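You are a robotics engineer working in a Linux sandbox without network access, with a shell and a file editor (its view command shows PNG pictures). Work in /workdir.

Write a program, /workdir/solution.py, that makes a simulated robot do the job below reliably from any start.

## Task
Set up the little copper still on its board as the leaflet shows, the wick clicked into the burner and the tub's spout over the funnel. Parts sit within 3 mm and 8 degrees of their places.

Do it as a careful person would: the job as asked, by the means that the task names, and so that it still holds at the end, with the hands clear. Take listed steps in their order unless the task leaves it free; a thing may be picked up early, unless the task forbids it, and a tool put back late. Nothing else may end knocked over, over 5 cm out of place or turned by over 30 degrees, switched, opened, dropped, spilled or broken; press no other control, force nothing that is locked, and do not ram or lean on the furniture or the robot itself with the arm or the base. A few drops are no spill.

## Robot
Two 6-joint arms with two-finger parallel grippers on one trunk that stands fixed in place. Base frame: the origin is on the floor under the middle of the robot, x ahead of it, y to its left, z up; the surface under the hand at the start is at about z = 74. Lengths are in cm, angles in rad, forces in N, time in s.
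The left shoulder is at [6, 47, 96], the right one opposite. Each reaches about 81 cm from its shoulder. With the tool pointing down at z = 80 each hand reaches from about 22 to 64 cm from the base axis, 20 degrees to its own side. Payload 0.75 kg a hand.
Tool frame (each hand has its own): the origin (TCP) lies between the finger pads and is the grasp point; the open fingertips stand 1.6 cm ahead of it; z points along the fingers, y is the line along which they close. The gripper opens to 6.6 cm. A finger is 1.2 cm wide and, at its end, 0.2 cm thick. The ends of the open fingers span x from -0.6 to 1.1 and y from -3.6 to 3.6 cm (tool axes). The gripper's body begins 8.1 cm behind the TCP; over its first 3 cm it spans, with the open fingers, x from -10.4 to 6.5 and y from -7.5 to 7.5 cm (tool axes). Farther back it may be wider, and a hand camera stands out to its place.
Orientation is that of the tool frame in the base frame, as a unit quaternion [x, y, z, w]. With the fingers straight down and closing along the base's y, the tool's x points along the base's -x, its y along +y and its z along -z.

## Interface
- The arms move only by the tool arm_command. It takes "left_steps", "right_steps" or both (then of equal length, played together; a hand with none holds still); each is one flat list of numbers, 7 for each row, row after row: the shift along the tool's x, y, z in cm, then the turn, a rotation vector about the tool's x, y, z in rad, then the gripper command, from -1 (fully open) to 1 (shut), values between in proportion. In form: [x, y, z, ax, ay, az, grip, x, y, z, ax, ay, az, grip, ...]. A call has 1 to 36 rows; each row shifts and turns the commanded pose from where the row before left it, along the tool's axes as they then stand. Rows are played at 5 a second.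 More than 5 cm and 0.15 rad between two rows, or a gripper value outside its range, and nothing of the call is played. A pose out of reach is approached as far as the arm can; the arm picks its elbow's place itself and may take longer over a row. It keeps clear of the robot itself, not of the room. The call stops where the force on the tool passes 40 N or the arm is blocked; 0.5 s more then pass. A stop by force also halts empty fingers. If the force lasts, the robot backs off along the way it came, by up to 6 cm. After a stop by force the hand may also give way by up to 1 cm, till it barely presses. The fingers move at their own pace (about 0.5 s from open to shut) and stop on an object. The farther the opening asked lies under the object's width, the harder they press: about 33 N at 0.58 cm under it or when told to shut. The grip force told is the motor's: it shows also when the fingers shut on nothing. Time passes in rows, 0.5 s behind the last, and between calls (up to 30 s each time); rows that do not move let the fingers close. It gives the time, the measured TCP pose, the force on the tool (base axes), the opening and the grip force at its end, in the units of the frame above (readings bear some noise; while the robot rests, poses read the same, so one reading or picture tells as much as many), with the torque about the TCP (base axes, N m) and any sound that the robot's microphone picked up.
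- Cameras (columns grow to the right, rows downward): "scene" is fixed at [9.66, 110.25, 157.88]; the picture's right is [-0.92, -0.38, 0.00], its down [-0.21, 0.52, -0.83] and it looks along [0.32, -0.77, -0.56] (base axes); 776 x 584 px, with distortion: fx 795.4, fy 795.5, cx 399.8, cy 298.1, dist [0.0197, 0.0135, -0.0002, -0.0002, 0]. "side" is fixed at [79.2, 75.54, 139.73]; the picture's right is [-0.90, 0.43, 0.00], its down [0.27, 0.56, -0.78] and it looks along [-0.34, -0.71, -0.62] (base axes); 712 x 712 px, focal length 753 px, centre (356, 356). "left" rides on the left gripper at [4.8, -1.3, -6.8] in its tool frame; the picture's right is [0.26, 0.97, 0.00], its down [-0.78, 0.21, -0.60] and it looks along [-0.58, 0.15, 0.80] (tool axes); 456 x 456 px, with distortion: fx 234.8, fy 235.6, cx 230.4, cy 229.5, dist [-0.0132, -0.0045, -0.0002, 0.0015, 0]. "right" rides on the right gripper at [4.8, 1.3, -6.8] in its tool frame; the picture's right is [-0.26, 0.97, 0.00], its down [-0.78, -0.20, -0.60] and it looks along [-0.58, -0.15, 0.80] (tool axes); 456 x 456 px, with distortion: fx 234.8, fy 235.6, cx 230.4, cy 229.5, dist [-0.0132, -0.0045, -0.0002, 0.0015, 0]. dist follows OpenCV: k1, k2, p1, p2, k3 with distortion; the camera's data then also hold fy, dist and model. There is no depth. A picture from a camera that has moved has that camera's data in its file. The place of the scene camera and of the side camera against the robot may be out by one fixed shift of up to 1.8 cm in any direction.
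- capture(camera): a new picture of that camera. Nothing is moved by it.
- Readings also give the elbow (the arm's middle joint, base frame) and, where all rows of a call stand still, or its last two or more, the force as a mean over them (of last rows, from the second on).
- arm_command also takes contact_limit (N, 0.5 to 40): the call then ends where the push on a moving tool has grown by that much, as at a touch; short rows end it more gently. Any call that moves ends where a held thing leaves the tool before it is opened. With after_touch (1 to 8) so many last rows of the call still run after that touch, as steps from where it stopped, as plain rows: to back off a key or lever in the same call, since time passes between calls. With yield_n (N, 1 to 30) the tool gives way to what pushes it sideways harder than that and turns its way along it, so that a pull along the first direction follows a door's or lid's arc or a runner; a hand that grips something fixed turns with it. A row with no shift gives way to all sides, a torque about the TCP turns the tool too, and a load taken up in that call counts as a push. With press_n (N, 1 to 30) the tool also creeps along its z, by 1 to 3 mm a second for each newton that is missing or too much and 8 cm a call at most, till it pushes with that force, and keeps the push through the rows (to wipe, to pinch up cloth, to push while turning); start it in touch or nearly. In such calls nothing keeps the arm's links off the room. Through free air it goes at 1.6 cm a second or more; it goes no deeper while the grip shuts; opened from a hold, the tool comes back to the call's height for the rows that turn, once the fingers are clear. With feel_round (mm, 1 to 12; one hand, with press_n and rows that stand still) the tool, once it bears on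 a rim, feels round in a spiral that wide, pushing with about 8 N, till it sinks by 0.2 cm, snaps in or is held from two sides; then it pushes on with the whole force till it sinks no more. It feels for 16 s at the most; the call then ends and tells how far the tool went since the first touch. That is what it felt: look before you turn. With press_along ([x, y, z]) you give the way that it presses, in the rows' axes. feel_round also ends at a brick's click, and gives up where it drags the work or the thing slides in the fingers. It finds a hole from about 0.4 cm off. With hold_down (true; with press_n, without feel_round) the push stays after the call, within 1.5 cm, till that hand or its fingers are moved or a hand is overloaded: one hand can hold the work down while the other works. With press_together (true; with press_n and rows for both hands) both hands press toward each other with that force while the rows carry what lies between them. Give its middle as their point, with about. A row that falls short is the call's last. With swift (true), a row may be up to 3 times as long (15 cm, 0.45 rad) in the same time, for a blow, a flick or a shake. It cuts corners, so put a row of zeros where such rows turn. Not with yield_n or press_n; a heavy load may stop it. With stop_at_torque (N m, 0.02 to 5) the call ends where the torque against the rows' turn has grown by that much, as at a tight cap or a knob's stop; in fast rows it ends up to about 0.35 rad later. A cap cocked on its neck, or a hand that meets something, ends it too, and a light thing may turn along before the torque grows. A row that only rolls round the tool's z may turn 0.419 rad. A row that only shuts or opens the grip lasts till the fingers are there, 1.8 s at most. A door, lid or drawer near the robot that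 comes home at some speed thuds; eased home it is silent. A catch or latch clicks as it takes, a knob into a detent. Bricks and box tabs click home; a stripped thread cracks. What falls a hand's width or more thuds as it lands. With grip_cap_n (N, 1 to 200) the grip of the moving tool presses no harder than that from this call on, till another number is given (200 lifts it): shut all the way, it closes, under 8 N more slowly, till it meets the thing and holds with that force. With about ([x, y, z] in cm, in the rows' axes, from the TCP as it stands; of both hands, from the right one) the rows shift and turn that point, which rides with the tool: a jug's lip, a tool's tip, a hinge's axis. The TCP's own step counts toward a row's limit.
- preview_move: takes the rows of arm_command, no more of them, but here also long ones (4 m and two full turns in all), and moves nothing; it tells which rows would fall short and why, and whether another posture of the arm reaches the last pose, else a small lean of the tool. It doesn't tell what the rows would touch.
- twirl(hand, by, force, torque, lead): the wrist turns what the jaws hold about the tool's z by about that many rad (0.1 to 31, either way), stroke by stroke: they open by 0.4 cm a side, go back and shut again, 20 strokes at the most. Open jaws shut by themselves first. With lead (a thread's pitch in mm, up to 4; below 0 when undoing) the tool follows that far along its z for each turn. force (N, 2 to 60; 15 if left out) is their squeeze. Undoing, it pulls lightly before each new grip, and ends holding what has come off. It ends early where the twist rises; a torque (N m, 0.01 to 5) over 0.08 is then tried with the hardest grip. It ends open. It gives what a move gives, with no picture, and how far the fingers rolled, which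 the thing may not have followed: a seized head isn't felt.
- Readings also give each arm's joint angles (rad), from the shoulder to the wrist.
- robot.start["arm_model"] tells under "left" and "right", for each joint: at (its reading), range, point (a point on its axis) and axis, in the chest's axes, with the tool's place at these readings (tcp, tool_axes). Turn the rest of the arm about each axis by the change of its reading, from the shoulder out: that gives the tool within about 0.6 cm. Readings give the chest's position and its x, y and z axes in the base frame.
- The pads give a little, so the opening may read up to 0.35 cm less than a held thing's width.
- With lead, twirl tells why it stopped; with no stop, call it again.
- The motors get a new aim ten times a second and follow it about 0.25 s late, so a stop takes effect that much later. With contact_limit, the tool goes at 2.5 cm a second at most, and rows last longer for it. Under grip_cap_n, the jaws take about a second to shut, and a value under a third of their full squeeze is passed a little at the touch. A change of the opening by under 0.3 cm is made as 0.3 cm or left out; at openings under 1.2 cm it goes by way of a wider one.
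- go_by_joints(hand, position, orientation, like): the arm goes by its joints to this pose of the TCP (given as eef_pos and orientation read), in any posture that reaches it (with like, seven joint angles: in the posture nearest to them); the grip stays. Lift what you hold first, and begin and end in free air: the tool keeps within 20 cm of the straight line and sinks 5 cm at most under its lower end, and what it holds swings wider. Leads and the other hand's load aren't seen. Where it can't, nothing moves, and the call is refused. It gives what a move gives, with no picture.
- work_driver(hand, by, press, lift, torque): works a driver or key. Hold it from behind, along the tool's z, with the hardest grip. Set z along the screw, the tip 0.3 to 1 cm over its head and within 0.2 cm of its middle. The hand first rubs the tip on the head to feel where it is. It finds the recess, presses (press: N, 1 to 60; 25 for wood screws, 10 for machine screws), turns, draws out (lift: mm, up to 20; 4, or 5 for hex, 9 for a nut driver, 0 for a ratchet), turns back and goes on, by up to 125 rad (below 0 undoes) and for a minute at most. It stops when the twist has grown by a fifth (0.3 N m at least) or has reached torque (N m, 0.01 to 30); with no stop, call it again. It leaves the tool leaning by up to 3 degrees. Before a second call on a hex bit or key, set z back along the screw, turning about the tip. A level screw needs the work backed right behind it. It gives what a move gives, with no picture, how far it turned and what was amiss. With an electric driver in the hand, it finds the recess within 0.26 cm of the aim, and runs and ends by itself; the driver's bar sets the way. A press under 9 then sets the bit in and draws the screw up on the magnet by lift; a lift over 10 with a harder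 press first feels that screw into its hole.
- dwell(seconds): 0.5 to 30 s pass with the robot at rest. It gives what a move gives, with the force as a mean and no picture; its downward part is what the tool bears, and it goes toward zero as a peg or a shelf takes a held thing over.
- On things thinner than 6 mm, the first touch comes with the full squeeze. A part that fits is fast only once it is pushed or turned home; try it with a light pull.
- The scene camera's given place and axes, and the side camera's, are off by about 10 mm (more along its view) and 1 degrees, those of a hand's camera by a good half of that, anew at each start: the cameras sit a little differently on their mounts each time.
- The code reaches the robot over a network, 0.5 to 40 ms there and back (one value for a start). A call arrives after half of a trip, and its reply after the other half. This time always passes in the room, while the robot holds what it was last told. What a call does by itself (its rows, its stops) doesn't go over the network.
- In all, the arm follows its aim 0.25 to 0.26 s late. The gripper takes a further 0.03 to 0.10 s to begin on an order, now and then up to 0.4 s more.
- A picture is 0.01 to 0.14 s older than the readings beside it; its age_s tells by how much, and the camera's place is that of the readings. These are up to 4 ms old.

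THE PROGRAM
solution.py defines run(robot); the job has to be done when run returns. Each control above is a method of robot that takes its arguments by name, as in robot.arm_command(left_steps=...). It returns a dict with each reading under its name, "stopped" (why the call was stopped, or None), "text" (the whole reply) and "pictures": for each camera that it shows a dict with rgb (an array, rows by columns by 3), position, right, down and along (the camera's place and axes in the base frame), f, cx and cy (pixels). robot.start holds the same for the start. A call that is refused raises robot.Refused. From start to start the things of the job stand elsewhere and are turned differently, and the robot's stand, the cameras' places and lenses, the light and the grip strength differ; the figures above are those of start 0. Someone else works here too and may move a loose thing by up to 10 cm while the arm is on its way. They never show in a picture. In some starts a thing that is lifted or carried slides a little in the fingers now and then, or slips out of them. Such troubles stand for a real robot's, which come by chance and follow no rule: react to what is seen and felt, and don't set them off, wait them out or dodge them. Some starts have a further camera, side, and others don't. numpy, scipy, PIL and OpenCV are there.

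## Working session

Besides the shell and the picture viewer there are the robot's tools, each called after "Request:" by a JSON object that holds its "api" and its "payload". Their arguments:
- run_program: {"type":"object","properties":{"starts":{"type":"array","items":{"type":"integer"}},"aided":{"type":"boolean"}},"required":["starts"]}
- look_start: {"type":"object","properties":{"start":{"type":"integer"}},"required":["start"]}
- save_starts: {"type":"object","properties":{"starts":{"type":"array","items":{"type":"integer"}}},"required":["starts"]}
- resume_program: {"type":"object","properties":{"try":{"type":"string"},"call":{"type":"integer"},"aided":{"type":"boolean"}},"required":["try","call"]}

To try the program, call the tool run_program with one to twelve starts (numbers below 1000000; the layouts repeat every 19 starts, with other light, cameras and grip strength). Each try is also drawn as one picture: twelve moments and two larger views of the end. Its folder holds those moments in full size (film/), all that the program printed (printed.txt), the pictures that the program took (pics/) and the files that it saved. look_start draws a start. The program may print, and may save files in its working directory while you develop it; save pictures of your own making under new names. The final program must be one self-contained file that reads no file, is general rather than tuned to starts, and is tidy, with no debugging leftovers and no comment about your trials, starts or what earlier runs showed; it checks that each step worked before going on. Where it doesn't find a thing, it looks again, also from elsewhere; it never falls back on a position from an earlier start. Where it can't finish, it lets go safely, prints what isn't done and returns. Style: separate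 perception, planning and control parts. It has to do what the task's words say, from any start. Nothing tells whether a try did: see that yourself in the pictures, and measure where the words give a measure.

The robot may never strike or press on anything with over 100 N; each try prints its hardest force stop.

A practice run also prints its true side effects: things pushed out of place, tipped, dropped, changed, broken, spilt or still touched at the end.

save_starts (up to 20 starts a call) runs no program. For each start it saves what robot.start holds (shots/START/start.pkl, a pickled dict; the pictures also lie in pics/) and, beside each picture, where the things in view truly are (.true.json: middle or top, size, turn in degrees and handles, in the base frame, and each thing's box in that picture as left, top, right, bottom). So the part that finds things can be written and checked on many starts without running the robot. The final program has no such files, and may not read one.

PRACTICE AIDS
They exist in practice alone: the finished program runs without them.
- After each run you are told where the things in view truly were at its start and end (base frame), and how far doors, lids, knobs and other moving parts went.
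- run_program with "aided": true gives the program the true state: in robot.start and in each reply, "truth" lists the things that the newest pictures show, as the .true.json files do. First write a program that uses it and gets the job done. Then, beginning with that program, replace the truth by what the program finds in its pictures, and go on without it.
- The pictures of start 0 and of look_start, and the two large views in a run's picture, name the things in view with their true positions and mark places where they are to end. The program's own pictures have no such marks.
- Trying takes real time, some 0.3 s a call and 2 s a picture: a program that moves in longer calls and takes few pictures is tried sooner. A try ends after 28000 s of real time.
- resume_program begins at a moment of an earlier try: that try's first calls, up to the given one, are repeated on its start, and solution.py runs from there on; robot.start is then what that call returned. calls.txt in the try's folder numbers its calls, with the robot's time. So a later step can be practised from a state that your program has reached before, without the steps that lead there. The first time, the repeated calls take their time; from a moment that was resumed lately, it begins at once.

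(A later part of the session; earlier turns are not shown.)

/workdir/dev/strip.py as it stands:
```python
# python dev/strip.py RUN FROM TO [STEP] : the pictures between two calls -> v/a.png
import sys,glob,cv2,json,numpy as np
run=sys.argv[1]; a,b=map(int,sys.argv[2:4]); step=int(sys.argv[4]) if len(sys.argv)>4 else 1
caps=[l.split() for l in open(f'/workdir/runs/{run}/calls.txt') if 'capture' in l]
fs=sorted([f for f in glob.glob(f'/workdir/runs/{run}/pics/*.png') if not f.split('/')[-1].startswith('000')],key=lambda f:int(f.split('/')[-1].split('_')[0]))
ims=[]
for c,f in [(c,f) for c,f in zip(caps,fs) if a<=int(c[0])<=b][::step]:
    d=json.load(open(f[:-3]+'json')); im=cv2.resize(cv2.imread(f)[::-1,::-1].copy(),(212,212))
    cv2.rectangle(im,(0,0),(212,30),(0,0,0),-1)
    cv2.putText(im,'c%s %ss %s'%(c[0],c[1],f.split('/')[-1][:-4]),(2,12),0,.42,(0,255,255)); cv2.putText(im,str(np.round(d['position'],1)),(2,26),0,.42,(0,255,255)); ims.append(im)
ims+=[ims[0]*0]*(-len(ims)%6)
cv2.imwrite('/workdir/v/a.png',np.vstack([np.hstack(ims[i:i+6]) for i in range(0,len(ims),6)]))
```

Request:
{"api": "run_program", "payload": {"starts": [502,469,470,471,472,473,474,475,476,477]}}

```text
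start 502: the program ran to its end; ended at 929 s after 851 calls; force stops 0; side effects: none; picture: runs/080_start502/film.png
truly, at the start (base frame, cm): still board middle [44.8, 2.5, 75.5], turned -89.0 degrees; spirit burner middle [29.1, 44.2, 75.3], turned 96.0 degrees; iron trivet middle [36.3, 30.1, 77.1], turned -164.0 degrees; copper boiler middle [52.3, 27.2, 78.4], turned -87.0 degrees; mash sieve middle [41.2, 56.8, 75.6], turned -174.0 degrees; copper helmet middle [54.6, 40.4, 77.3], turned 9.0 degrees; oak pillar middle [41.9, -23.8, 78.3], turned -32.0 degrees; cooling tub middle [57.5, -8.0, 77.9], turned -87.0 degrees; copper coil middle [48.6, -40.4, 78.2], turned 103.0 degrees; swan neck pipe middle [33.6, 0.2, 79.5], turned -89.0 degrees; dial thermometer middle [45.4, 46.5, 75.7], turned 18.0 degrees; blue flask middle [60.0, -25.5, 76.8], turned -42.0 degrees; small funnel middle [41.7, -31.7, 75.5], turned -136.0 degrees; wick plug middle [31.6, 19.6, 75.9], turned 134.0 degrees; pipe holder middle [33.5, 3.3, 76.5], turned -89.0 degrees
truly, at the end (base frame, cm): still board middle [44.8, 2.5, 75.5], turned -89.0 degrees; spirit burner middle [44.6, 10.6, 76.7], turned -89.0 degrees; iron trivet middle [44.6, 10.5, 78.5], turned 172.0 degrees; copper boiler middle [44.5, 10.5, 85.4], turned -114.0 degrees; mash sieve middle [44.5, 10.6, 89.9], turned 76.0 degrees; copper helmet middle [44.6, 10.6, 92.3], turned -53.0 degrees; oak pillar middle [44.8, -1.4, 79.6], turned 20.0 degrees; cooling tub middle [45.0, -3.5, 87.1], turned -88.0 degrees; copper coil middle [44.8, -1.4, 88.5], turned -173.0 degrees; swan neck pipe middle [44.7, 4.6, 96.0], turned -89.0 degrees; dial thermometer middle [44.6, 6.9, 100.6], turned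 -123.0 degrees; blue flask middle [44.9, -9.0, 78.2], turned 51.0 degrees; small funnel middle [45.0, -8.9, 81.4], turned -149.0 degrees; wick plug middle [44.6, 10.6, 78.4], turned 84.0 degrees
A step did not work: the thermometer is not where it was believed to be
The still is set up.

start 469: the program ran to its end; ended at 844 s after 788 calls; force stops 0; side effects: none; picture: runs/080_start469/film.png
truly, at the start (base frame, cm): still board middle [49.7, 5.9, 75.5], turned -93.0 degrees; spirit burner middle [35.0, 39.4, 75.3], turned -124.0 degrees; iron trivet middle [45.0, 31.8, 77.1], turned -13.0 degrees; copper boiler middle [58.0, 29.3, 78.4], turned -5.0 degrees; mash sieve middle [60.0, 38.9, 75.6], turned -95.0 degrees; copper helmet middle [68.3, 45.2, 77.3], turned 96.0 degrees; oak pillar middle [62.1, -33.0, 78.3], turned 90.0 degrees; cooling tub middle [58.3, -18.9, 77.9], turned -5.0 degrees; copper coil middle [36.1, -33.9, 78.2], turned -142.0 degrees; swan neck pipe middle [33.5, 7.0, 79.5], turned -91.0 degrees; dial thermometer middle [66.8, 12.3, 75.7], turned 166.0 degrees; blue flask middle [39.5, -21.7, 76.8], turned -1.0 degrees; small funnel middle [47.0, -36.0, 75.5], turned -65.0 degrees; wick plug middle [35.7, 31.6, 75.0], turned -95.0 degrees; pipe holder middle [33.6, 10.0, 76.5], turned -91.0 degrees
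truly, at the end (base frame, cm): still board middle [49.7, 5.9, 75.5], turned -93.0 degrees; spirit burner middle [50.1, 14.0, 76.7], turned 80.0 degrees; iron trivet middle [50.1, 13.9, 78.5], turned -44.0 degrees; copper boiler middle [50.2, 14.0, 85.4], turned -26.0 degrees; mash sieve middle [50.2, 13.9, 89.9], turned -137.0 degrees; copper helmet middle [50.2, 14.0, 92.3], turned 59.0 degrees; oak pillar middle [49.5, 2.0, 79.6], turned 134.0 degrees; cooling tub middle [49.4, -0.2, 87.1], turned -95.0 degrees; copper coil middle [49.5, 2.0, 88.5], turned -31.0 degrees; swan neck pipe middle [49.9, 8.0, 96.0], turned -93.0 degrees; dial thermometer middle [50.0, 10.4, 100.6], turned 95.0 degrees; blue flask middle [49.0, -5.6, 78.2], turned -5.0 degrees; small funnel middle [49.0, -5.5, 81.4], turned 35.0 degrees; wick plug middle [50.1, 14.0, 78.4], turned 73.0 degrees; pipe holder middle [33.3, 10.2, 76.5], turned -90.0 degrees
The still is set up.

start 470: the program ran to its end; ended at 864 s after 746 calls; force stops 0; side effects: none; picture: runs/080_start470/film.png
truly, at the start (base frame, cm): still board middle [48.0, 10.0, 75.5], turned -90.0 degrees; spirit burner middle [40.8, 46.3, 75.3], turned 31.0 degrees; iron trivet middle [35.2, 33.1, 77.1], turned 153.0 degrees; copper boiler middle [54.6, 40.2, 78.4], turned -173.0 degrees; mash sieve middle [30.9, 44.9, 75.6], turned -76.0 degrees; copper helmet middle [52.9, 57.5, 77.3], turned -133.0 degrees; oak pillar middle [49.4, -13.1, 78.3], turned 63.0 degrees; cooling tub middle [64.0, -18.5, 77.9], turned -120.0 degrees; copper coil middle [33.6, -21.0, 78.2], turned -153.0 degrees; swan neck pipe middle [30.4, 2.7, 79.5], turned -88.0 degrees; dial thermometer middle [34.6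, 21.3, 75.7], turned 31.0 degrees; blue flask middle [63.3, -32.3, 76.8], turned 77.0 degrees; small funnel middle [37.6, 9.7, 75.5], turned 96.0 degrees; wick plug middle [58.2, 18.7, 75.0], turned 1.0 degrees; pipe holder middle [30.3, 5.7, 76.5], turned -88.0 degrees; leaflet middle [73.3, 16.5, 87.3], turned -87.0 degrees
truly, at the end (base frame, cm): still board middle [48.0, 10.0, 75.5], turned -90.0 degrees; spirit burner middle [48.0, 18.0, 76.7], turned -121.0 degrees; iron trivet middle [48.0, 17.9, 78.5], turned 150.0 degrees; copper boiler middle [48.0, 18.0, 85.4], turned 131.0 degrees; mash sieve middle [48.0, 18.0, 89.9], turned 163.0 degrees; copper helmet middle [48.1, 18.1, 92.3], turned 172.0 degrees; oak pillar middle [48.0, 6.1, 79.6], turned 125.0 degrees; cooling tub middle [47.9, 3.9, 87.1], turned -91.0 degrees; copper coil middle [48.0, 6.0, 88.5], turned -43.0 degrees; swan neck pipe middle [48.0, 12.1, 96.0], turned -90.0 degrees; dial thermometer middle [48.0, 14.4, 100.6], turned -22.0 degrees; blue flask middle [47.9, -1.6, 78.2], turned 146.0 degrees; small funnel middle [48.0, -1.5, 81.4], turned 80.0 degrees; wick plug middle [48.0, 18.0, 78.4], turned 99.0 degrees; pipe holder middle [30.3, 5.7, 76.5], turned -90.0 degrees
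A step did not work: the left arm stopped: stopped in row 4 (left hand): the held thing left the tool; the commanded pose is now the measured one
A step did not work: the right arm stopped: stopped in row 10 (right hand): the held thing left the tool; the commanded pose is now the measured one
The still is set up.

start 471: the program ran to its end; ended at 999 s after 994 calls; force stops 0; side effects: none; picture: runs/080_start471/film.png
truly, at the start (base frame, cm): still board middle [46.3, 16.2, 75.5], turned -91.0 degrees; spirit burner middle [38.7, 56.8, 75.3], turned -73.0 degrees; iron trivet middle [44.7, 44.6, 77.1], turned -91.0 degrees; copper boiler middle [57.1, 46.5, 78.4], turned 86.0 degrees; mash sieve middle [34.9, 36.1, 75.6], turned -48.0 degrees; copper helmet middle [54.8, 57.6, 77.3], turned -19.0 degrees; oak pillar middle [47.1, -36.5, 78.3], turned -80.0 degrees; cooling tub middle [52.6, -11.2, 77.9], turned 90.0 degrees; copper coil middle [49.4, -23.4, 78.2], turned -129.0 degrees; swan neck pipe middle [29.0, 10.0, 79.5], turned -97.0 degrees; dial thermometer middle [30.8, 48.9, 75.7], turned -19.0 degrees; blue flask middle [40.1, -19.1, 76.8], turned 132.0 degrees; small funnel middle [62.3, 5.3, 75.5], turned 145.0 degrees; wick plug middle [58.7, 25.1, 75.0], turned -117.0 degrees; pipe holder middle [29.4, 13.0, 76.5], turned -97.0 degrees
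truly, at the end (base frame, cm): still board middle [46.3, 16.2, 75.5], turned -91.0 degrees; spirit burner middle [46.3, 24.2, 76.7], turned 118.0 degrees; iron trivet middle [46.5, 24.1, 78.5], turned -172.0 degrees; copper boiler middle [46.5, 24.0, 85.4], turned 41.0 degrees; mash sieve middle [46.5, 23.9, 89.9], turned -127.0 degrees; copper helmet middle [46.5, 24.0, 92.3], turned -71.0 degrees; oak pillar middle [46.2, 12.2, 79.6], turned 59.0 degrees; cooling tub middle [46.2, 10.0, 87.1], turned -91.0 degrees; copper coil middle [46.3, 12.1, 88.5], turned 173.0 degrees; swan neck pipe middle [46.3, 18.1, 96.0], turned -92.0 degrees; dial thermometer middle [46.4, 20.5, 100.6], turned -136.0 degrees; blue flask middle [46.1, 4.8, 78.2], turned 114.0 degrees; small funnel middle [46.0, 4.7, 81.4], turned 145.0 degrees; wick plug middle [46.3, 24.2, 78.4], turned 43.0 degrees; pipe holder middle [29.2, 13.2, 76.5], turned -96.0 degrees
A step did not work: the trivet is not where it was believed to be
A step did not work: the tub does not sit in its place
The still is set up.

start 472: the program ran to its end; ended at 1099 s after 1033 calls; force stops 0; side effects: none; picture: runs/080_start472/film.png
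truly, at the start (base frame, cm): still board middle [56.6, 9.8, 75.5], turned 116.0 degrees; spirit burner middle [49.4, 48.5, 75.3], turned -119.0 degrees; iron trivet middle [35.4, 35.7, 77.1], turned -172.0 degrees; copper boiler middle [56.8, 35.4, 78.4], turned 86.0 degrees; mash sieve middle [41.2, 54.3, 75.6], turned 139.0 degrees; copper helmet middle [58.6, 55.5, 77.3], turned -107.0 degrees; oak pillar middle [54.5, -35.0, 78.3], turned -109.0 degrees; cooling tub middle [63.8, -17.0, 77.9], turned 111.0 degrees; copper coil middle [43.1, -30.6, 78.2], turned -119.0 degrees; swan neck pipe middle [37.8, 3.4, 79.5], turned -83.0 degrees; dial thermometer middle [38.6, 14.1, 76.5], turned 94.0 degrees; blue flask middle [45.1, -20.5, 76.8], turned -9.0 degrees; small funnel middle [47.8, -12.6, 75.5], turned 135.0 degrees; wick plug middle [68.3, 31.7, 75.0], turned 155.0 degrees; pipe holder middle [37.4, 6.4, 76.5], turned -83.0 degrees
truly, at the end (base frame, cm): still board middle [56.5, 9.8, 75.5], turned 115.0 degrees; spirit burner middle [59.9, 2.6, 76.7], turned 150.0 degrees; iron trivet middle [59.9, 2.6, 78.5], turned 32.0 degrees; copper boiler middle [59.9, 2.6, 85.4], turned -32.0 degrees; copper helmet middle [59.9, 2.5, 92.3], turned 123.0 degrees; oak pillar middle [54.8, 13.4, 79.6], turned -94.0 degrees; cooling tub middle [53.9, 15.3, 87.1], turned 116.0 degrees; copper coil middle [54.7, 13.4, 88.5], turned -137.0 degrees; swan neck pipe middle [57.3, 7.9, 96.0], turned 115.0 degrees; dial thermometer middle [58.4, 5.7, 100.6], turned 137.0 degrees; blue flask middle [51.5, 20.3, 78.2], turned -1.0 degrees; small funnel middle [51.5, 20.2, 81.4], turned 110.0 degrees; wick plug middle [59.9, 2.6, 78.4], turned -152.0 degrees; pipe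 holder middle [37.1, 6.6, 76.5], turned -83.0 degrees
The still is set up.

start 473: the program ran to its end; ended at 973 s after 871 calls; force stops 0; side effects: none; picture: runs/080_start473/film.png
truly, at the start (base frame, cm): still board middle [48.5, 9.4, 75.5], turned -91.0 degrees; spirit burner middle [29.1, 46.4, 75.3], turned -27.0 degrees; iron trivet middle [35.7, 34.2, 77.1], turned -169.0 degrees; copper boiler middle [53.6, 35.5, 78.4], turned 0.0 degrees; mash sieve middle [61.6, 23.7, 75.6], turned -14.0 degrees; copper helmet middle [52.7, 55.1, 77.3], turned -131.0 degrees; oak pillar middle [59.0, -12.2, 78.3], turned 93.0 degrees; cooling tub middle [59.7, -31.9, 77.9], turned 124.0 degrees; copper coil middle [45.4, -26.3, 78.2], turned -151.0 degrees; swan neck pipe middle [30.9, 6.3, 79.5], turned -92.0 degrees; dial thermometer middle [36.2, 23.2, 75.7], turned -13.0 degrees; blue flask middle [28.5, -18.6, 76.8], turned -121.0 degrees; small funnel middle [34.0, -38.9, 75.5], turned -162.0 degrees; wick plug middle [62.3, 9.8, 75.0], turned 62.0 degrees; pipe holder middle [31.0, 9.3, 76.5], turned -92.0 degrees
truly, at the end (base frame, cm): still board middle [48.5, 9.4, 75.5], turned -91.0 degrees; spirit burner middle [48.6, 17.4, 76.7], turned 145.0 degrees; iron trivet middle [48.6, 17.4, 78.5], turned 180.0 degrees; copper boiler middle [48.7, 17.4, 85.4], turned -34.0 degrees; mash sieve middle [48.6, 17.4, 89.9], turned -1.0 degrees; copper helmet middle [48.6, 17.4, 92.3], turned 161.0 degrees; oak pillar middle [48.4, 5.5, 79.6], turned 96.0 degrees; cooling tub middle [48.7, 3.3, 87.1], turned -85.0 degrees; copper coil middle [48.5, 5.4, 88.5], turned 150.0 degrees; swan neck pipe middle [48.6, 11.3,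 96.0], turned -90.0 degrees; dial thermometer middle [48.6, 13.7, 100.6], turned -64.0 degrees; blue flask middle [48.2, -2.2, 78.2], turned -168.0 degrees; small funnel middle [48.3, -2.2, 81.4], turned -179.0 degrees; wick plug middle [48.6, 17.4, 78.4], turned 55.0 degrees; pipe holder middle [30.9, 9.4, 76.5], turned -92.0 degrees
A step did not work: the tub is not where it was believed to be
A step did not work: the right arm stopped: stopped in row 4 (right hand): the held thing left the tool; the commanded pose is now the measured one
The still is set up.

start 474: the program ran to its end; ended at 1179 s after 1031 calls; force stops 0; side effects: none; picture: runs/080_start474/film.png
truly, at the start (base frame, cm): still board middle [50.8, 10.3, 75.5], turned -89.0 degrees; spirit burner middle [32.1, 52.5, 75.3], turned -60.0 degrees; iron trivet middle [30.0, 33.7, 77.1], turned 91.0 degrees; copper boiler middle [54.8, 38.9, 78.4], turned -55.0 degrees; mash sieve middle [41.1, 59.2, 75.6], turned -168.0 degrees; copper helmet middle [66.6, 53.0, 77.3], turned -25.0 degrees; oak pillar middle [39.1, -26.9, 78.3], turned -54.0 degrees; cooling tub middle [59.5, -17.1, 77.9], turned 71.0 degrees; copper coil middle [49.3, -42.8, 78.2], turned 58.0 degrees; swan neck pipe middle [30.8, 4.4, 79.5], turned -86.0 degrees; dial thermometer middle [37.7, 14.1, 75.7], turned -86.0 degrees; blue flask middle [38.5, 0.2, 76.8], turned -118.0 degrees; small funnel middle [42.8, -11.7, 75.5], turned -85.0 degrees; wick plug middle [31.3, 43.9, 75.0], turned 13.0 degrees; pipe holder middle [30.6, 7.5, 76.5], turned -86.0 degrees; leaflet middle [76.6, 18.8, 87.3], turned -82.0 degrees
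truly, at the end (base frame, cm): still board middle [50.7, 10.3, 75.5], turned -89.0 degrees; spirit burner middle [50.4, 18.4, 76.7], turned 122.0 degrees; iron trivet middle [50.5, 18.3, 78.5], turned -157.0 degrees; copper boiler middle [50.5, 18.4, 85.4], turned -88.0 degrees; mash sieve middle [50.4, 18.4, 89.9], turned 87.0 degrees; copper helmet middle [50.5, 18.3, 92.3], turned 147.0 degrees; oak pillar middle [50.7, 6.3, 79.6], turned 47.0 degrees; cooling tub middle [50.7, 4.1, 87.1], turned -90.0 degrees; copper coil middle [50.6, 6.3, 88.5], turned -136.0 degrees; swan neck pipe middle [50.5, 12.3, 96.0], turned -90.0 degrees; dial thermometer middle [50.5, 14.7, 100.6], turned -140.0 degrees; blue flask middle [50.8, -1.3, 78.2], turned -116.0 degrees; small funnel middle [50.9, -1.2, 81.4], turned -17.0 degrees; wick plug middle [50.4, 18.4, 78.4], turned 36.0 degrees; pipe holder middle [30.5, 7.5, 76.5], turned -87.0 degrees
A step did not work: the left arm stopped: stopped in row 4 (left hand): the held thing left the tool; the commanded pose is now the measured one
A step did not work: the left arm stopped: out of reach
A step did not work: the left arm stopped: stopped in row 4 (left hand): the held thing left the tool; the commanded pose is now the measured one
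A step did not work: the flask does not sit in its place
A step did not work: the tub is not where it was believed to be
A step did not work: the tub does not sit in its place
The still is set up.

start 475: the program ran to its end; ended at 1024 s after 1016 calls; force stops 0; side effects: none; picture: runs/080_start475/film.png
truly, at the start (base frame, cm): still board middle [53.0, 5.0, 75.5], turned -90.0 degrees; spirit burner middle [42.5, 47.9, 75.3], turned 29.0 degrees; iron trivet middle [45.8, 27.8, 77.1], turned -105.0 degrees; copper boiler middle [61.6, 29.0, 78.4], turned -88.0 degrees; mash sieve middle [66.6, 11.0, 75.6], turned -98.0 degrees; copper helmet middle [51.6, 43.9, 77.3], turned -105.0 degrees; oak pillar middle [64.6, -38.1, 78.3], turned 83.0 degrees; cooling tub middle [61.6, -27.6, 77.9], turned -1.0 degrees; copper coil middle [65.1, -7.6, 78.2], turned 12.0 degrees; swan neck pipe middle [35.2, -1.8, 79.5], turned -88.0 degrees; dial thermometer middle [39.6, 15.7, 75.7], turned 118.0 degrees; blue flask middle [62.5, -17.8, 76.8], turned 169.0 degrees; small funnel middle [44.1, -20.7, 75.5], turned 142.0 degrees; wick plug middle [34.2, 31.1, 75.0], turned 54.0 degrees; pipe holder middle [35.1, 1.2, 76.5], turned -88.0 degrees
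truly, at the end (base frame, cm): still board middle [53.0, 5.0, 75.5], turned -90.0 degrees; spirit burner middle [52.9, 13.0, 76.7], turned -128.0 degrees; iron trivet middle [52.9, 12.9, 78.5], turned -119.0 degrees; copper boiler middle [52.9, 13.0, 85.4], turned -111.0 degrees; mash sieve middle [52.9, 13.0, 89.9], turned -76.0 degrees; copper helmet middle [52.8, 13.1, 92.3], turned -172.0 degrees; oak pillar middle [53.0, 1.1, 79.6], turned 141.0 degrees; cooling tub middle [53.0, -1.1, 87.1], turned -91.0 degrees; copper coil middle [52.9, 1.1, 88.5], turned 26.0 degrees; swan neck pipe middle [52.8, 7.1, 96.0], turned -90.0 degrees; dial thermometer middle [52.8, 9.5, 100.6], turned 50.0 degrees; blue flask middle [52.9, -6.6, 78.2], turned -117.0 degrees; small funnel middle [52.9, -6.6, 81.4], turned -146.0 degrees; wick plug middle [52.9, 13.0, 78.4], turned 102.0 degrees
The still is set up.

start 476: the program ran to its end; ended at 957 s after 849 calls; force stops 0; side effects: none; picture: runs/080_start476/film.png
truly, at the start (base frame, cm): still board middle [46.5, 0.9, 75.5], turned -80.0 degrees; spirit burner middle [40.2, 40.0, 75.3], turned 130.0 degrees; iron trivet middle [38.3, 24.7, 77.1], turned -107.0 degrees; copper boiler middle [52.1, 25.5, 78.4], turned -90.0 degrees; mash sieve middle [62.1, 31.5, 75.6], turned -24.0 degrees; copper helmet middle [51.0, 38.5, 77.3], turned 92.0 degrees; oak pillar middle [42.4, -24.8, 78.3], turned 155.0 degrees; cooling tub middle [54.7, -25.8, 77.9], turned 17.0 degrees; copper coil middle [51.8, -40.8, 78.2], turned 129.0 degrees; swan neck pipe middle [31.1, -9.2, 79.5], turned -89.0 degrees; dial thermometer middle [60.7, -0.7, 75.7], turned 30.0 degrees; blue flask middle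 [33.5, -38.5, 76.8], turned -57.0 degrees; small funnel middle [40.8, -34.2, 75.5], turned 69.0 degrees; wick plug middle [40.0, 32.9, 75.0], turned 158.0 degrees; pipe holder middle [31.1, -6.1, 76.5], turned -89.0 degrees
truly, at the end (base frame, cm): still board middle [46.5, 0.9, 75.5], turned -80.0 degrees; spirit burner middle [45.1, 8.8, 76.7], turned -170.0 degrees; iron trivet middle [45.1, 8.8, 78.5], turned -130.0 degrees; copper boiler middle [45.2, 8.8, 85.4], turned -117.0 degrees; mash sieve middle [45.1, 8.8, 89.9], turned -60.0 degrees; copper helmet middle [45.1, 8.8, 92.3], turned 20.0 degrees; oak pillar middle [47.2, -3.0, 79.6], turned -122.0 degrees; cooling tub middle [47.6, -5.2, 87.1], turned -80.0 degrees; copper coil middle [47.2, -3.1, 88.5], turned 176.0 degrees; swan neck pipe middle [46.1, 2.9, 96.0], turned -80.0 degrees; dial thermometer middle [45.7, 5.2, 100.6], turned 65.0 degrees; blue flask middle [48.4, -10.5, 78.2], turned -66.0 degrees; small funnel middle [48.5, -10.4, 81.4], turned 68.0 degrees; wick plug middle [45.1, 8.8, 78.4], turned -179.0 degrees; pipe holder middle [31.1, -6.0, 76.5], turned -88.0 degrees
A step did not work: the thermometer is not where it was believed to be
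A step did not work: the thermometer is not where it was believed to be
A step did not work: the burner is not where it was believed to be
The still is set up.

start 477: the program ran to its end; ended at 1066 s after 1063 calls; force stops 0; side effects: none; picture: runs/080_start477/film.png
truly, at the start (base frame, cm): still board middle [47.5, 4.9, 75.5], turned -89.0 degrees; spirit burner middle [53.5, 25.4, 75.3], turned -166.0 degrees; iron trivet middle [41.8, 28.8, 77.1], turned -163.0 degrees; copper boiler middle [63.1, 39.6, 78.4], turned 46.0 degrees; mash sieve middle [39.0, 54.2, 75.6], turned -135.0 degrees; copper helmet middle [44.2, 41.7, 77.3], turned 51.0 degrees; oak pillar middle [58.7, -27.4, 78.3], turned -18.0 degrees; cooling tub middle [56.3, -17.1, 77.9], turned -168.0 degrees; copper coil middle [39.1, -39.9, 78.2], turned 157.0 degrees; swan neck pipe middle [30.8, -4.1, 79.5], turned -90.0 degrees; dial thermometer middle [59.4, 0.7, 75.7], turned 30.0 degrees; blue flask middle [34.0, -27.4, 76.8], turned -66.0 degrees; small funnel middle [37.8, -17.7, 75.5], turned -22.0 degrees; wick plug middle [57.8, 17.7, 75.0], turned 45.0 degrees; pipe holder middle [30.8, -1.1, 76.5], turned -90.0 degrees
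truly, at the end (base frame, cm): still board middle [47.6, 4.9, 75.5], turned -89.0 degrees; spirit burner middle [47.4, 13.0, 76.7], turned 107.0 degrees; iron trivet middle [47.6, 12.9, 78.5], turned -171.0 degrees; copper boiler middle [47.6, 12.9, 85.4], turned 9.0 degrees; mash sieve middle [47.6, 12.9, 89.9], turned 115.0 degrees; copper helmet middle [47.5, 13.0, 92.3], turned -20.0 degrees; oak pillar middle [47.6, 1.0, 79.6], turned 44.0 degrees; cooling tub middle [47.7, -1.1, 87.1], turned -90.0 degrees; copper coil middle [47.7, 1.1, 88.5], turned -79.0 degrees; swan neck pipe middle [47.6, 7.1, 96.0], turned -89.0 degrees; dial thermometer middle [47.6, 9.5, 100.6], turned -24.0 degrees; blue flask middle [47.7, -6.6, 78.2], turned -87.0 degrees; small funnel middle [47.7, -6.5, 81.4], turned -66.0 degrees; wick plug middle [47.4, 13.0, 78.4], turned 63.0 degrees
The still is set up.
```

```bash
cd /workdir; cat dev/judge.py; python dev/judge.py <<'E'
502 44.8 2.5 -89 44.6 10.6 44.6 10.5 44.5 10.5 44.5 10.6 44.6 10.6 44.8 -1.4 45.0 -3.5 44.8 -1.4 44.7 4.6 44.6 6.9 44.9 -9.0 45.0 -8.9
469 49.7 5.9 -93 50.1 14.0 50.1 13.9 50.2 14.0 50.2 13.9 50.2 14.0 49.5 2.0 49.4 -0.2 49.5 2.0 49.9 8.0 50.0 10.4 49.0 -5.6 49.0 -5.5
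470 48.0 10.0 -90 48.0 18.0 48.0 17.9 48.0 18.0 48.0 18.0 48.1 18.1 48.0 6.1 47.9 3.9 48.0 6.0 48.0 12.1 48.0 14.4 47.9 -1.6 48.0 -1.5
471 46.3 16.2 -91 46.3 24.2 46.5 24.1 46.5 24.0 46.5 23.9 46.5 24.0 46.2 12.2 46.2 10.0 46.3 12.1 46.3 18.1 46.4 20.5 46.1 4.8 46.0 4.7
472 56.5 9.8 115 59.9 2.6 59.9 2.6 59.9 2.6 59.9 2.6 59.9 2.5 54.8 13.4 53.9 15.3 54.7 13.4 57.3 7.9 58.4 5.7 51.5 20.3 51.5 20.2
473 48.5 9.4 -91 48.6 17.4 48.6 17.4 48.7 17.4 48.6 17.4 48.6 17.4 48.4 5.5 48.7 3.3 48.5 5.4 48.6 11.3 48.6 13.7 48.2 -2.2 48.3 -2.2
474 50.7 10.3 -89 50.4 18.4 50.5 18.3 50.5 18.4 50.4 18.4 50.5 18.3 50.7 6.3 50.7 4.1 50.6 6.3 50.5 12.3 50.5 14.7 50.8 -1.3 50.9 -1.2
475 53.0 5.0 -90 52.9 13.0 52.9 12.9 52.9 13.0 52.9 13.0 52.8 13.1 53.0 1.1 53.0 -1.1 52.9 1.1 52.8 7.1 52.8 9.5 52.9 -6.6 52.9 -6.6
476 46.5 0.9 -80 45.1 8.8 45.1 8.8 45.2 8.8 45.1 8.8 45.1 8.8 47.2 -3.0 47.6 -5.2 47.2 -3.1 46.1 2.9 45.7 5.2 48.4 -10.5 48.5 -10.4
477 47.6 4.9 -89 47.4 13.0 47.6 12.9 47.6 12.9 47.6 12.9 47.5 13.0 47.6 1.0 47.7 -1.1 47.7 1.1 47.6 7.1 47.6 9.5 47.7 -6.6 47.7 -6.5
E
ls runs/080_start472/film | tr '\n' ' '; wc -l runs/080_start472/calls.txt
```

```text
# lines: start boardx boardy yaw, then x y of burner trivet boiler sieve helmet pillar tub coil pipe thermometer flask funnel
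import sys,numpy as np
N='bur tri boi sie hel pil tub coi pip the fla fun'.split(); X=np.array([-8,-8,-8,-8,-8,4,6.1,4,-2,-4.4,11.5,11.5])
for l in sys.stdin:
    v=np.array(l.split(),float)
    if not len(v): continue
    P=v[4:].reshape(12,2); best=None
    def err(dy): a=np.radians(v[3]+dy); return np.linalg.norm(P-v[1:3]-X[:,None]*[np.cos(a),np.sin(a)],axis=1)
    e=err(0); d=min(np.linspace(-.5,.5,21),key=lambda d:(err(d)**2).sum()); f=err(d)
    print(int(v[0]),'as printed: max %.2f (%s)'%(e.max(),N[e.argmax()]),'| yaw rounding fitted %+.2f: max %.2f (%s)'%(d,f.max(),N[f.argmax()]))
502 as printed: max 0.19 (sie) | yaw rounding fitted +0.30: max 0.16 (fla)
469 as printed: max 0.14 (pip) | yaw rounding fitted -0.35: max 0.13 (pip)
470 as printed: max 0.14 (hel) | yaw rounding fitted -0.20: max 0.12 (hel)
471 as printed: max 0.30 (sie) | yaw rounding fitted -0.15: max 0.30 (sie)
472 as printed: max 0.16 (fla) | yaw rounding fitted +0.35: max 0.13 (fla)
473 as printed: max 0.31 (tub) | yaw rounding fitted +0.10: max 0.30 (tub)
474 as printed: max 0.19 (bur) | yaw rounding fitted +0.15: max 0.18 (coi)
475 as printed: max 0.22 (pip) | yaw rounding fitted +0.30: max 0.21 (pip)
476 as printed: max 0.12 (fla) | yaw rounding fitted -0.10: max 0.11 (fla)
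477 as printed: max 0.21 (the) | yaw rounding fitted -0.50: max 0.21 (coi)
00_0s.png 01_66s.png 02_98s.png 03_143s.png 04_199s.png 05_251s.png 06_355s.png 07_448s.png 08_622s.png 09_867s.png 10_966s.png 11_1099s.png 1033 runs/080_start472/calls.txt
```

View /workdir/runs/080_start472/film.png

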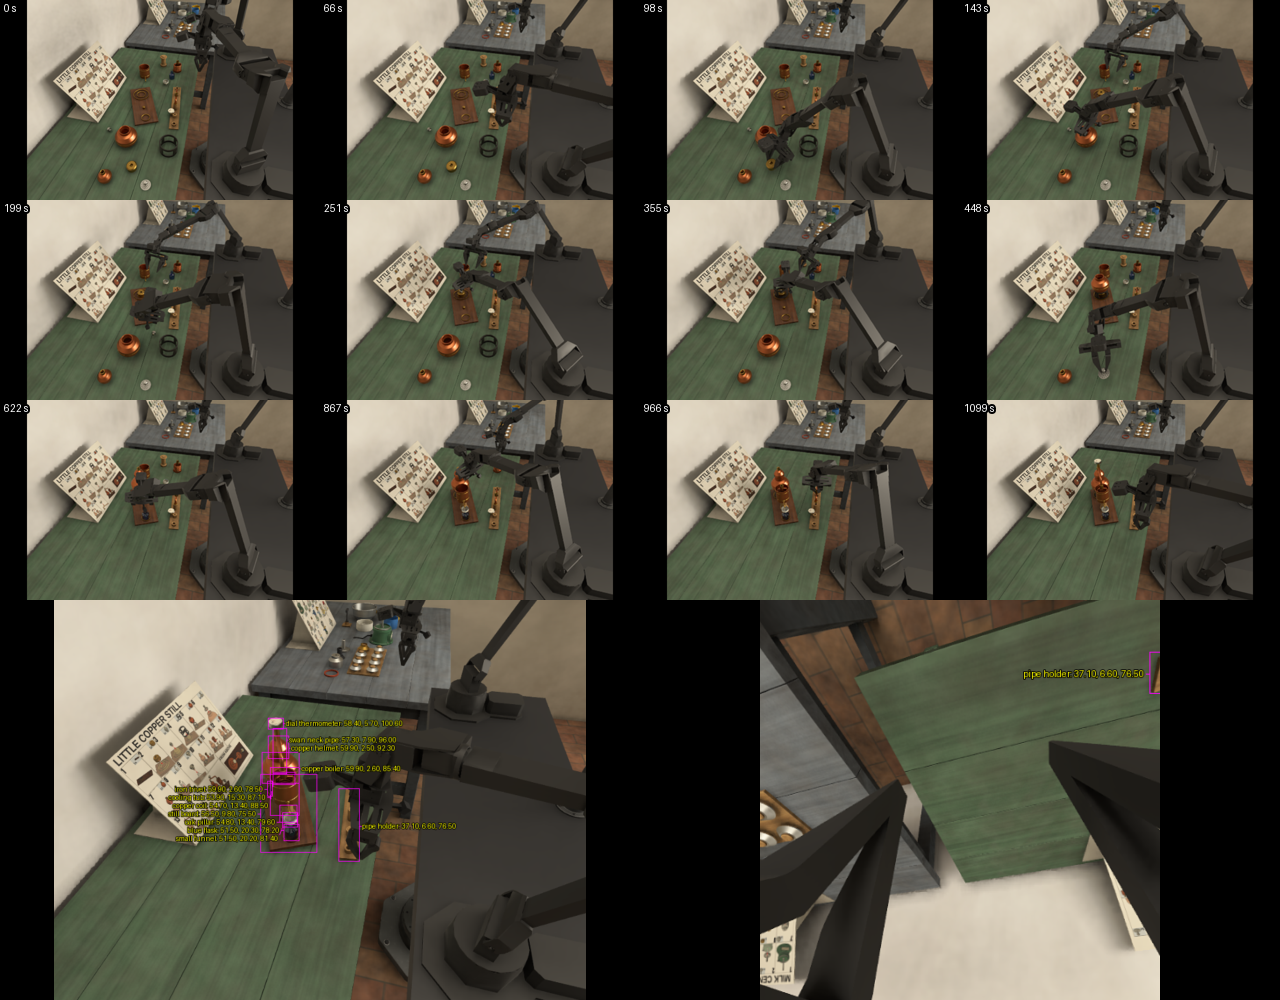

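```bash
cd /workdir && awk '$2>470 && $2<560 && /capture/{print $1}' runs/080_start472/calls.txt | sed -n '1p;$p' | xargs sh -c 'python dev/strip.py 080_start472 $0 $1 3' && cp v/a.png v/b.png; awk '$2>600 && /capture/{print $1}' runs/080_start473/calls.txt | sed -n '1p;$p' | xargs sh -c 'python dev/strip.py 080_start473 $0 $1 5'
```

```text
(no output)
```

View /workdir/v/b.png

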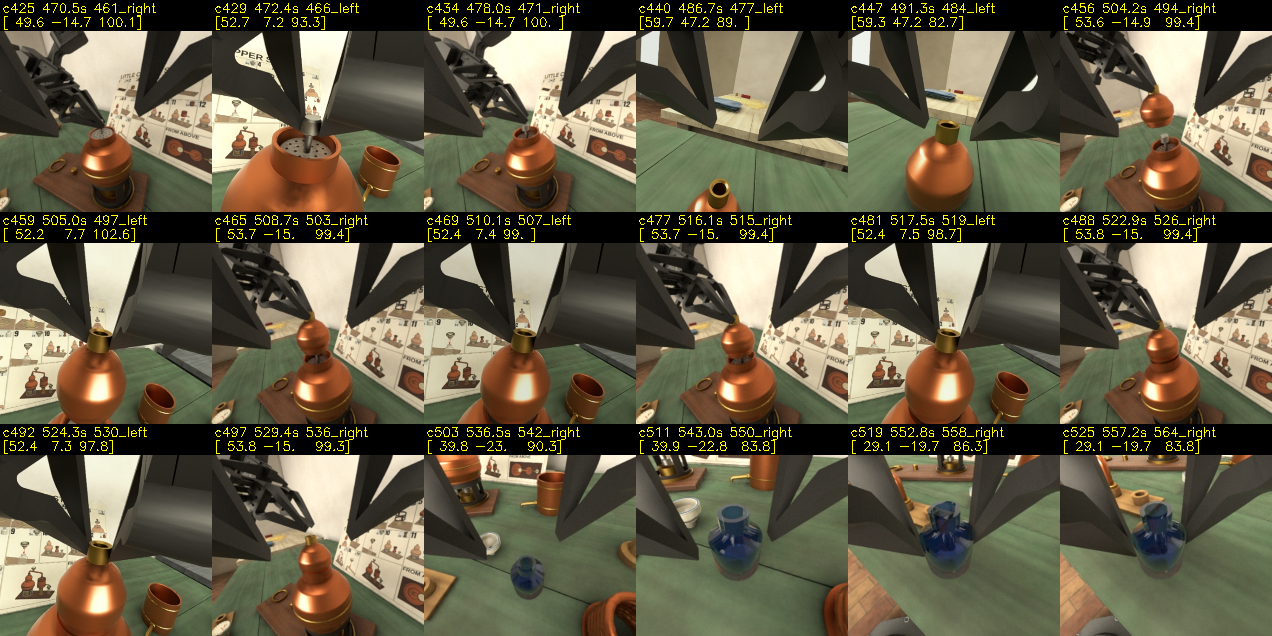

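View /workdir/v/a.png

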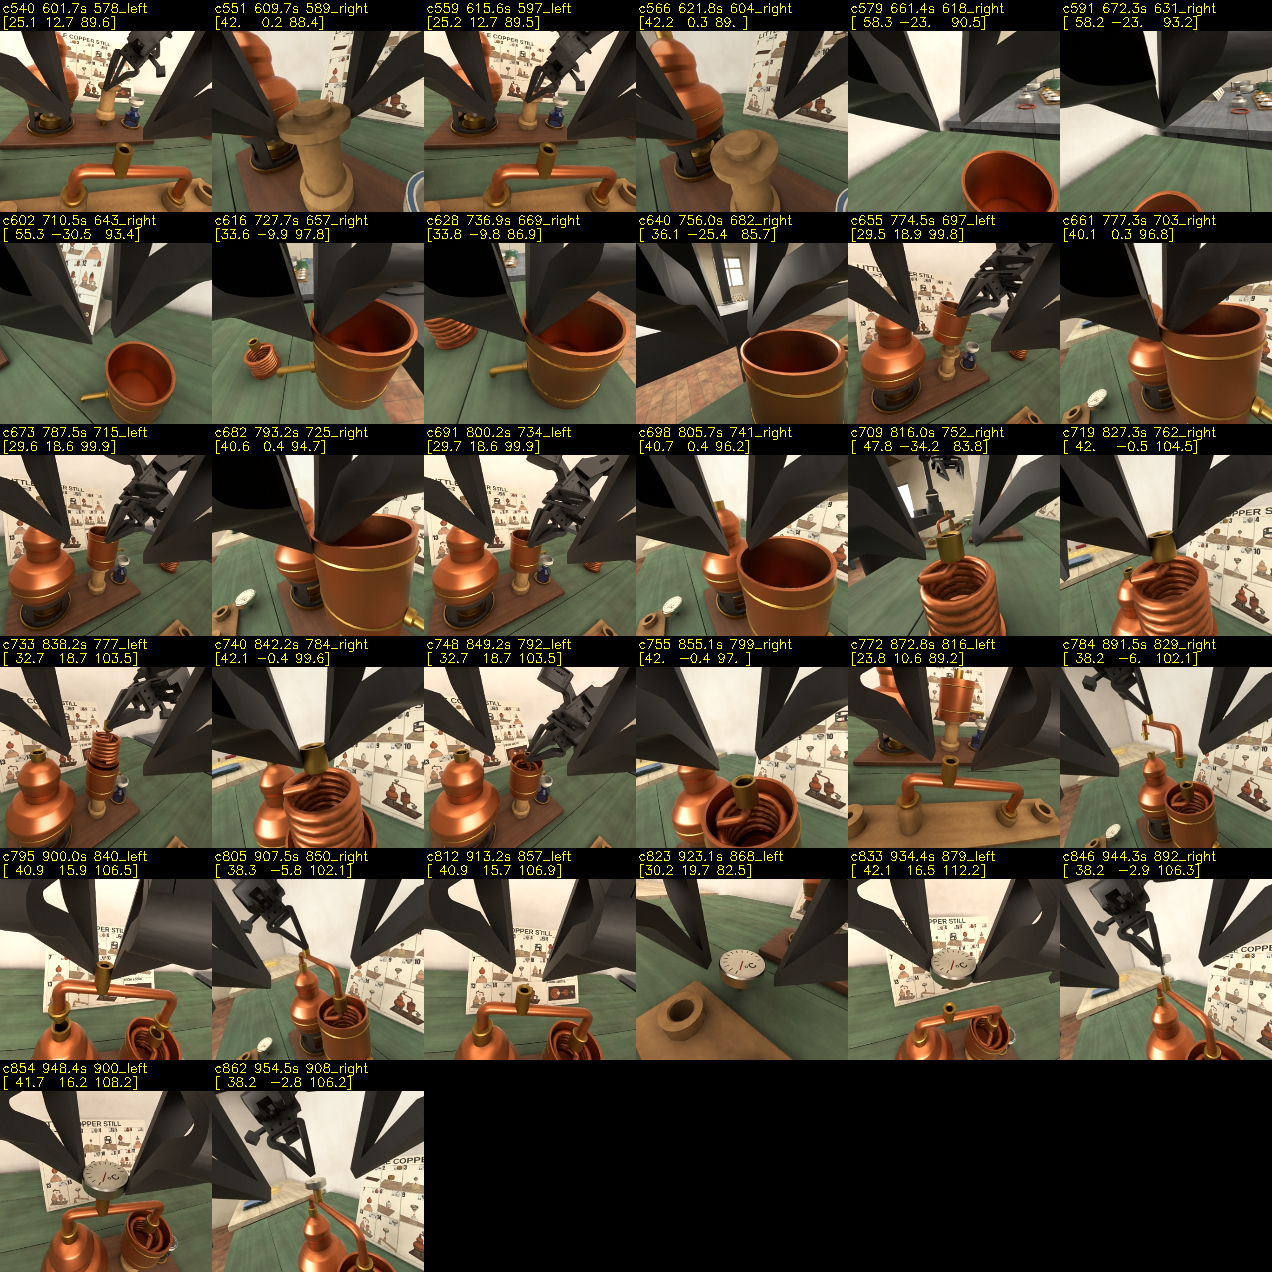

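```bash
cd /workdir && md5sum solution.py dev/final_080.py runs/080_start473/solution.py; grep -n -i -E "start [0-9]|trial run|debug|TODO:|pickle|imwrite|open\(|truth" solution.py | head; grep -n "print(" solution.py; python - <<'E'
import numpy as np,cv2,glob
a=np.radians(-85); u=np.array([np.cos(a),np.sin(a)]); axis=np.array([48.7,3.3])-2.1*u
b=np.radians(-91); plan=np.array([48.5,9.4])+4*np.array([np.cos(b),np.sin(b)])
print('473 tub axis off plan %.2f cm, spout off funnel middle %.2f cm'%(np.linalg.norm(axis-plan),np.linalg.norm(axis+7.5*u-(48.3,-2.2))))
fs=sorted(glob.glob('runs/080_start473/pics/*.png'),key=lambda f:int(f.split('/')[-1].split('_')[0]))[-2:]
cv2.imwrite('v/a.png',np.hstack([cv2.resize(cv2.imread(f)[::-1,::-1].copy(),(560,560)) for f in fs]))
E
```

```text
aca5878076f9fcea2ebba7d552a43d3f  solution.py
aca5878076f9fcea2ebba7d552a43d3f  dev/final_080.py
aca5878076f9fcea2ebba7d552a43d3f  runs/080_start473/solution.py
2890:        if not self.todo:
2769:        print("A step did not work:", fault)
2861:            print("Not sure: the wick was pressed hard, but no click was heard")
2873:                print(f"Not sure: the {name} does not seem to be in its place any more")
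2893:        print("Not done: " + ", ".join(self.todo) if self.todo else "The still is set up.")
473 tub axis off plan 0.09 cm, spout off funnel middle 0.88 cm
```

View /workdir/v/a.png

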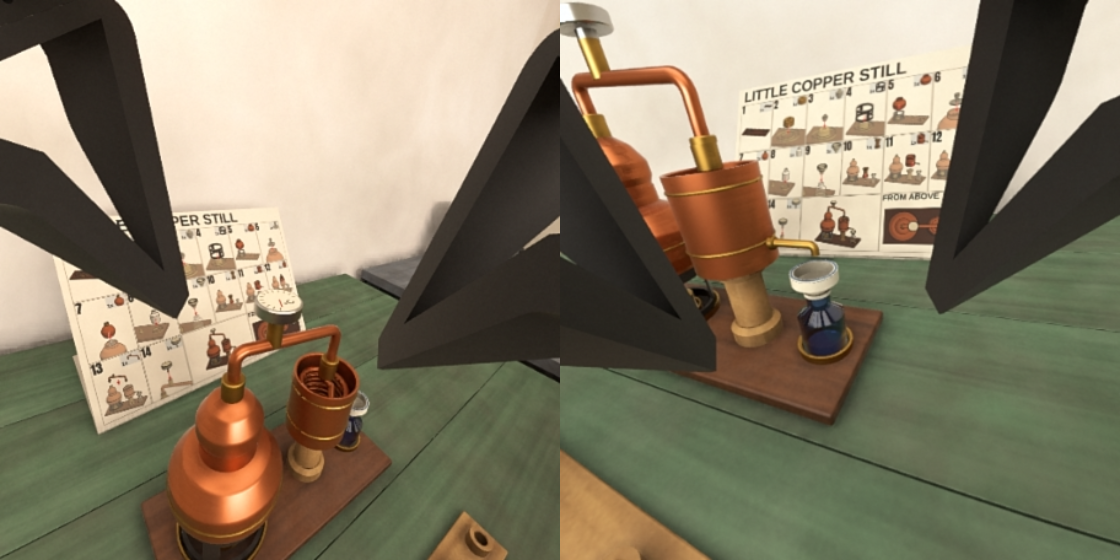

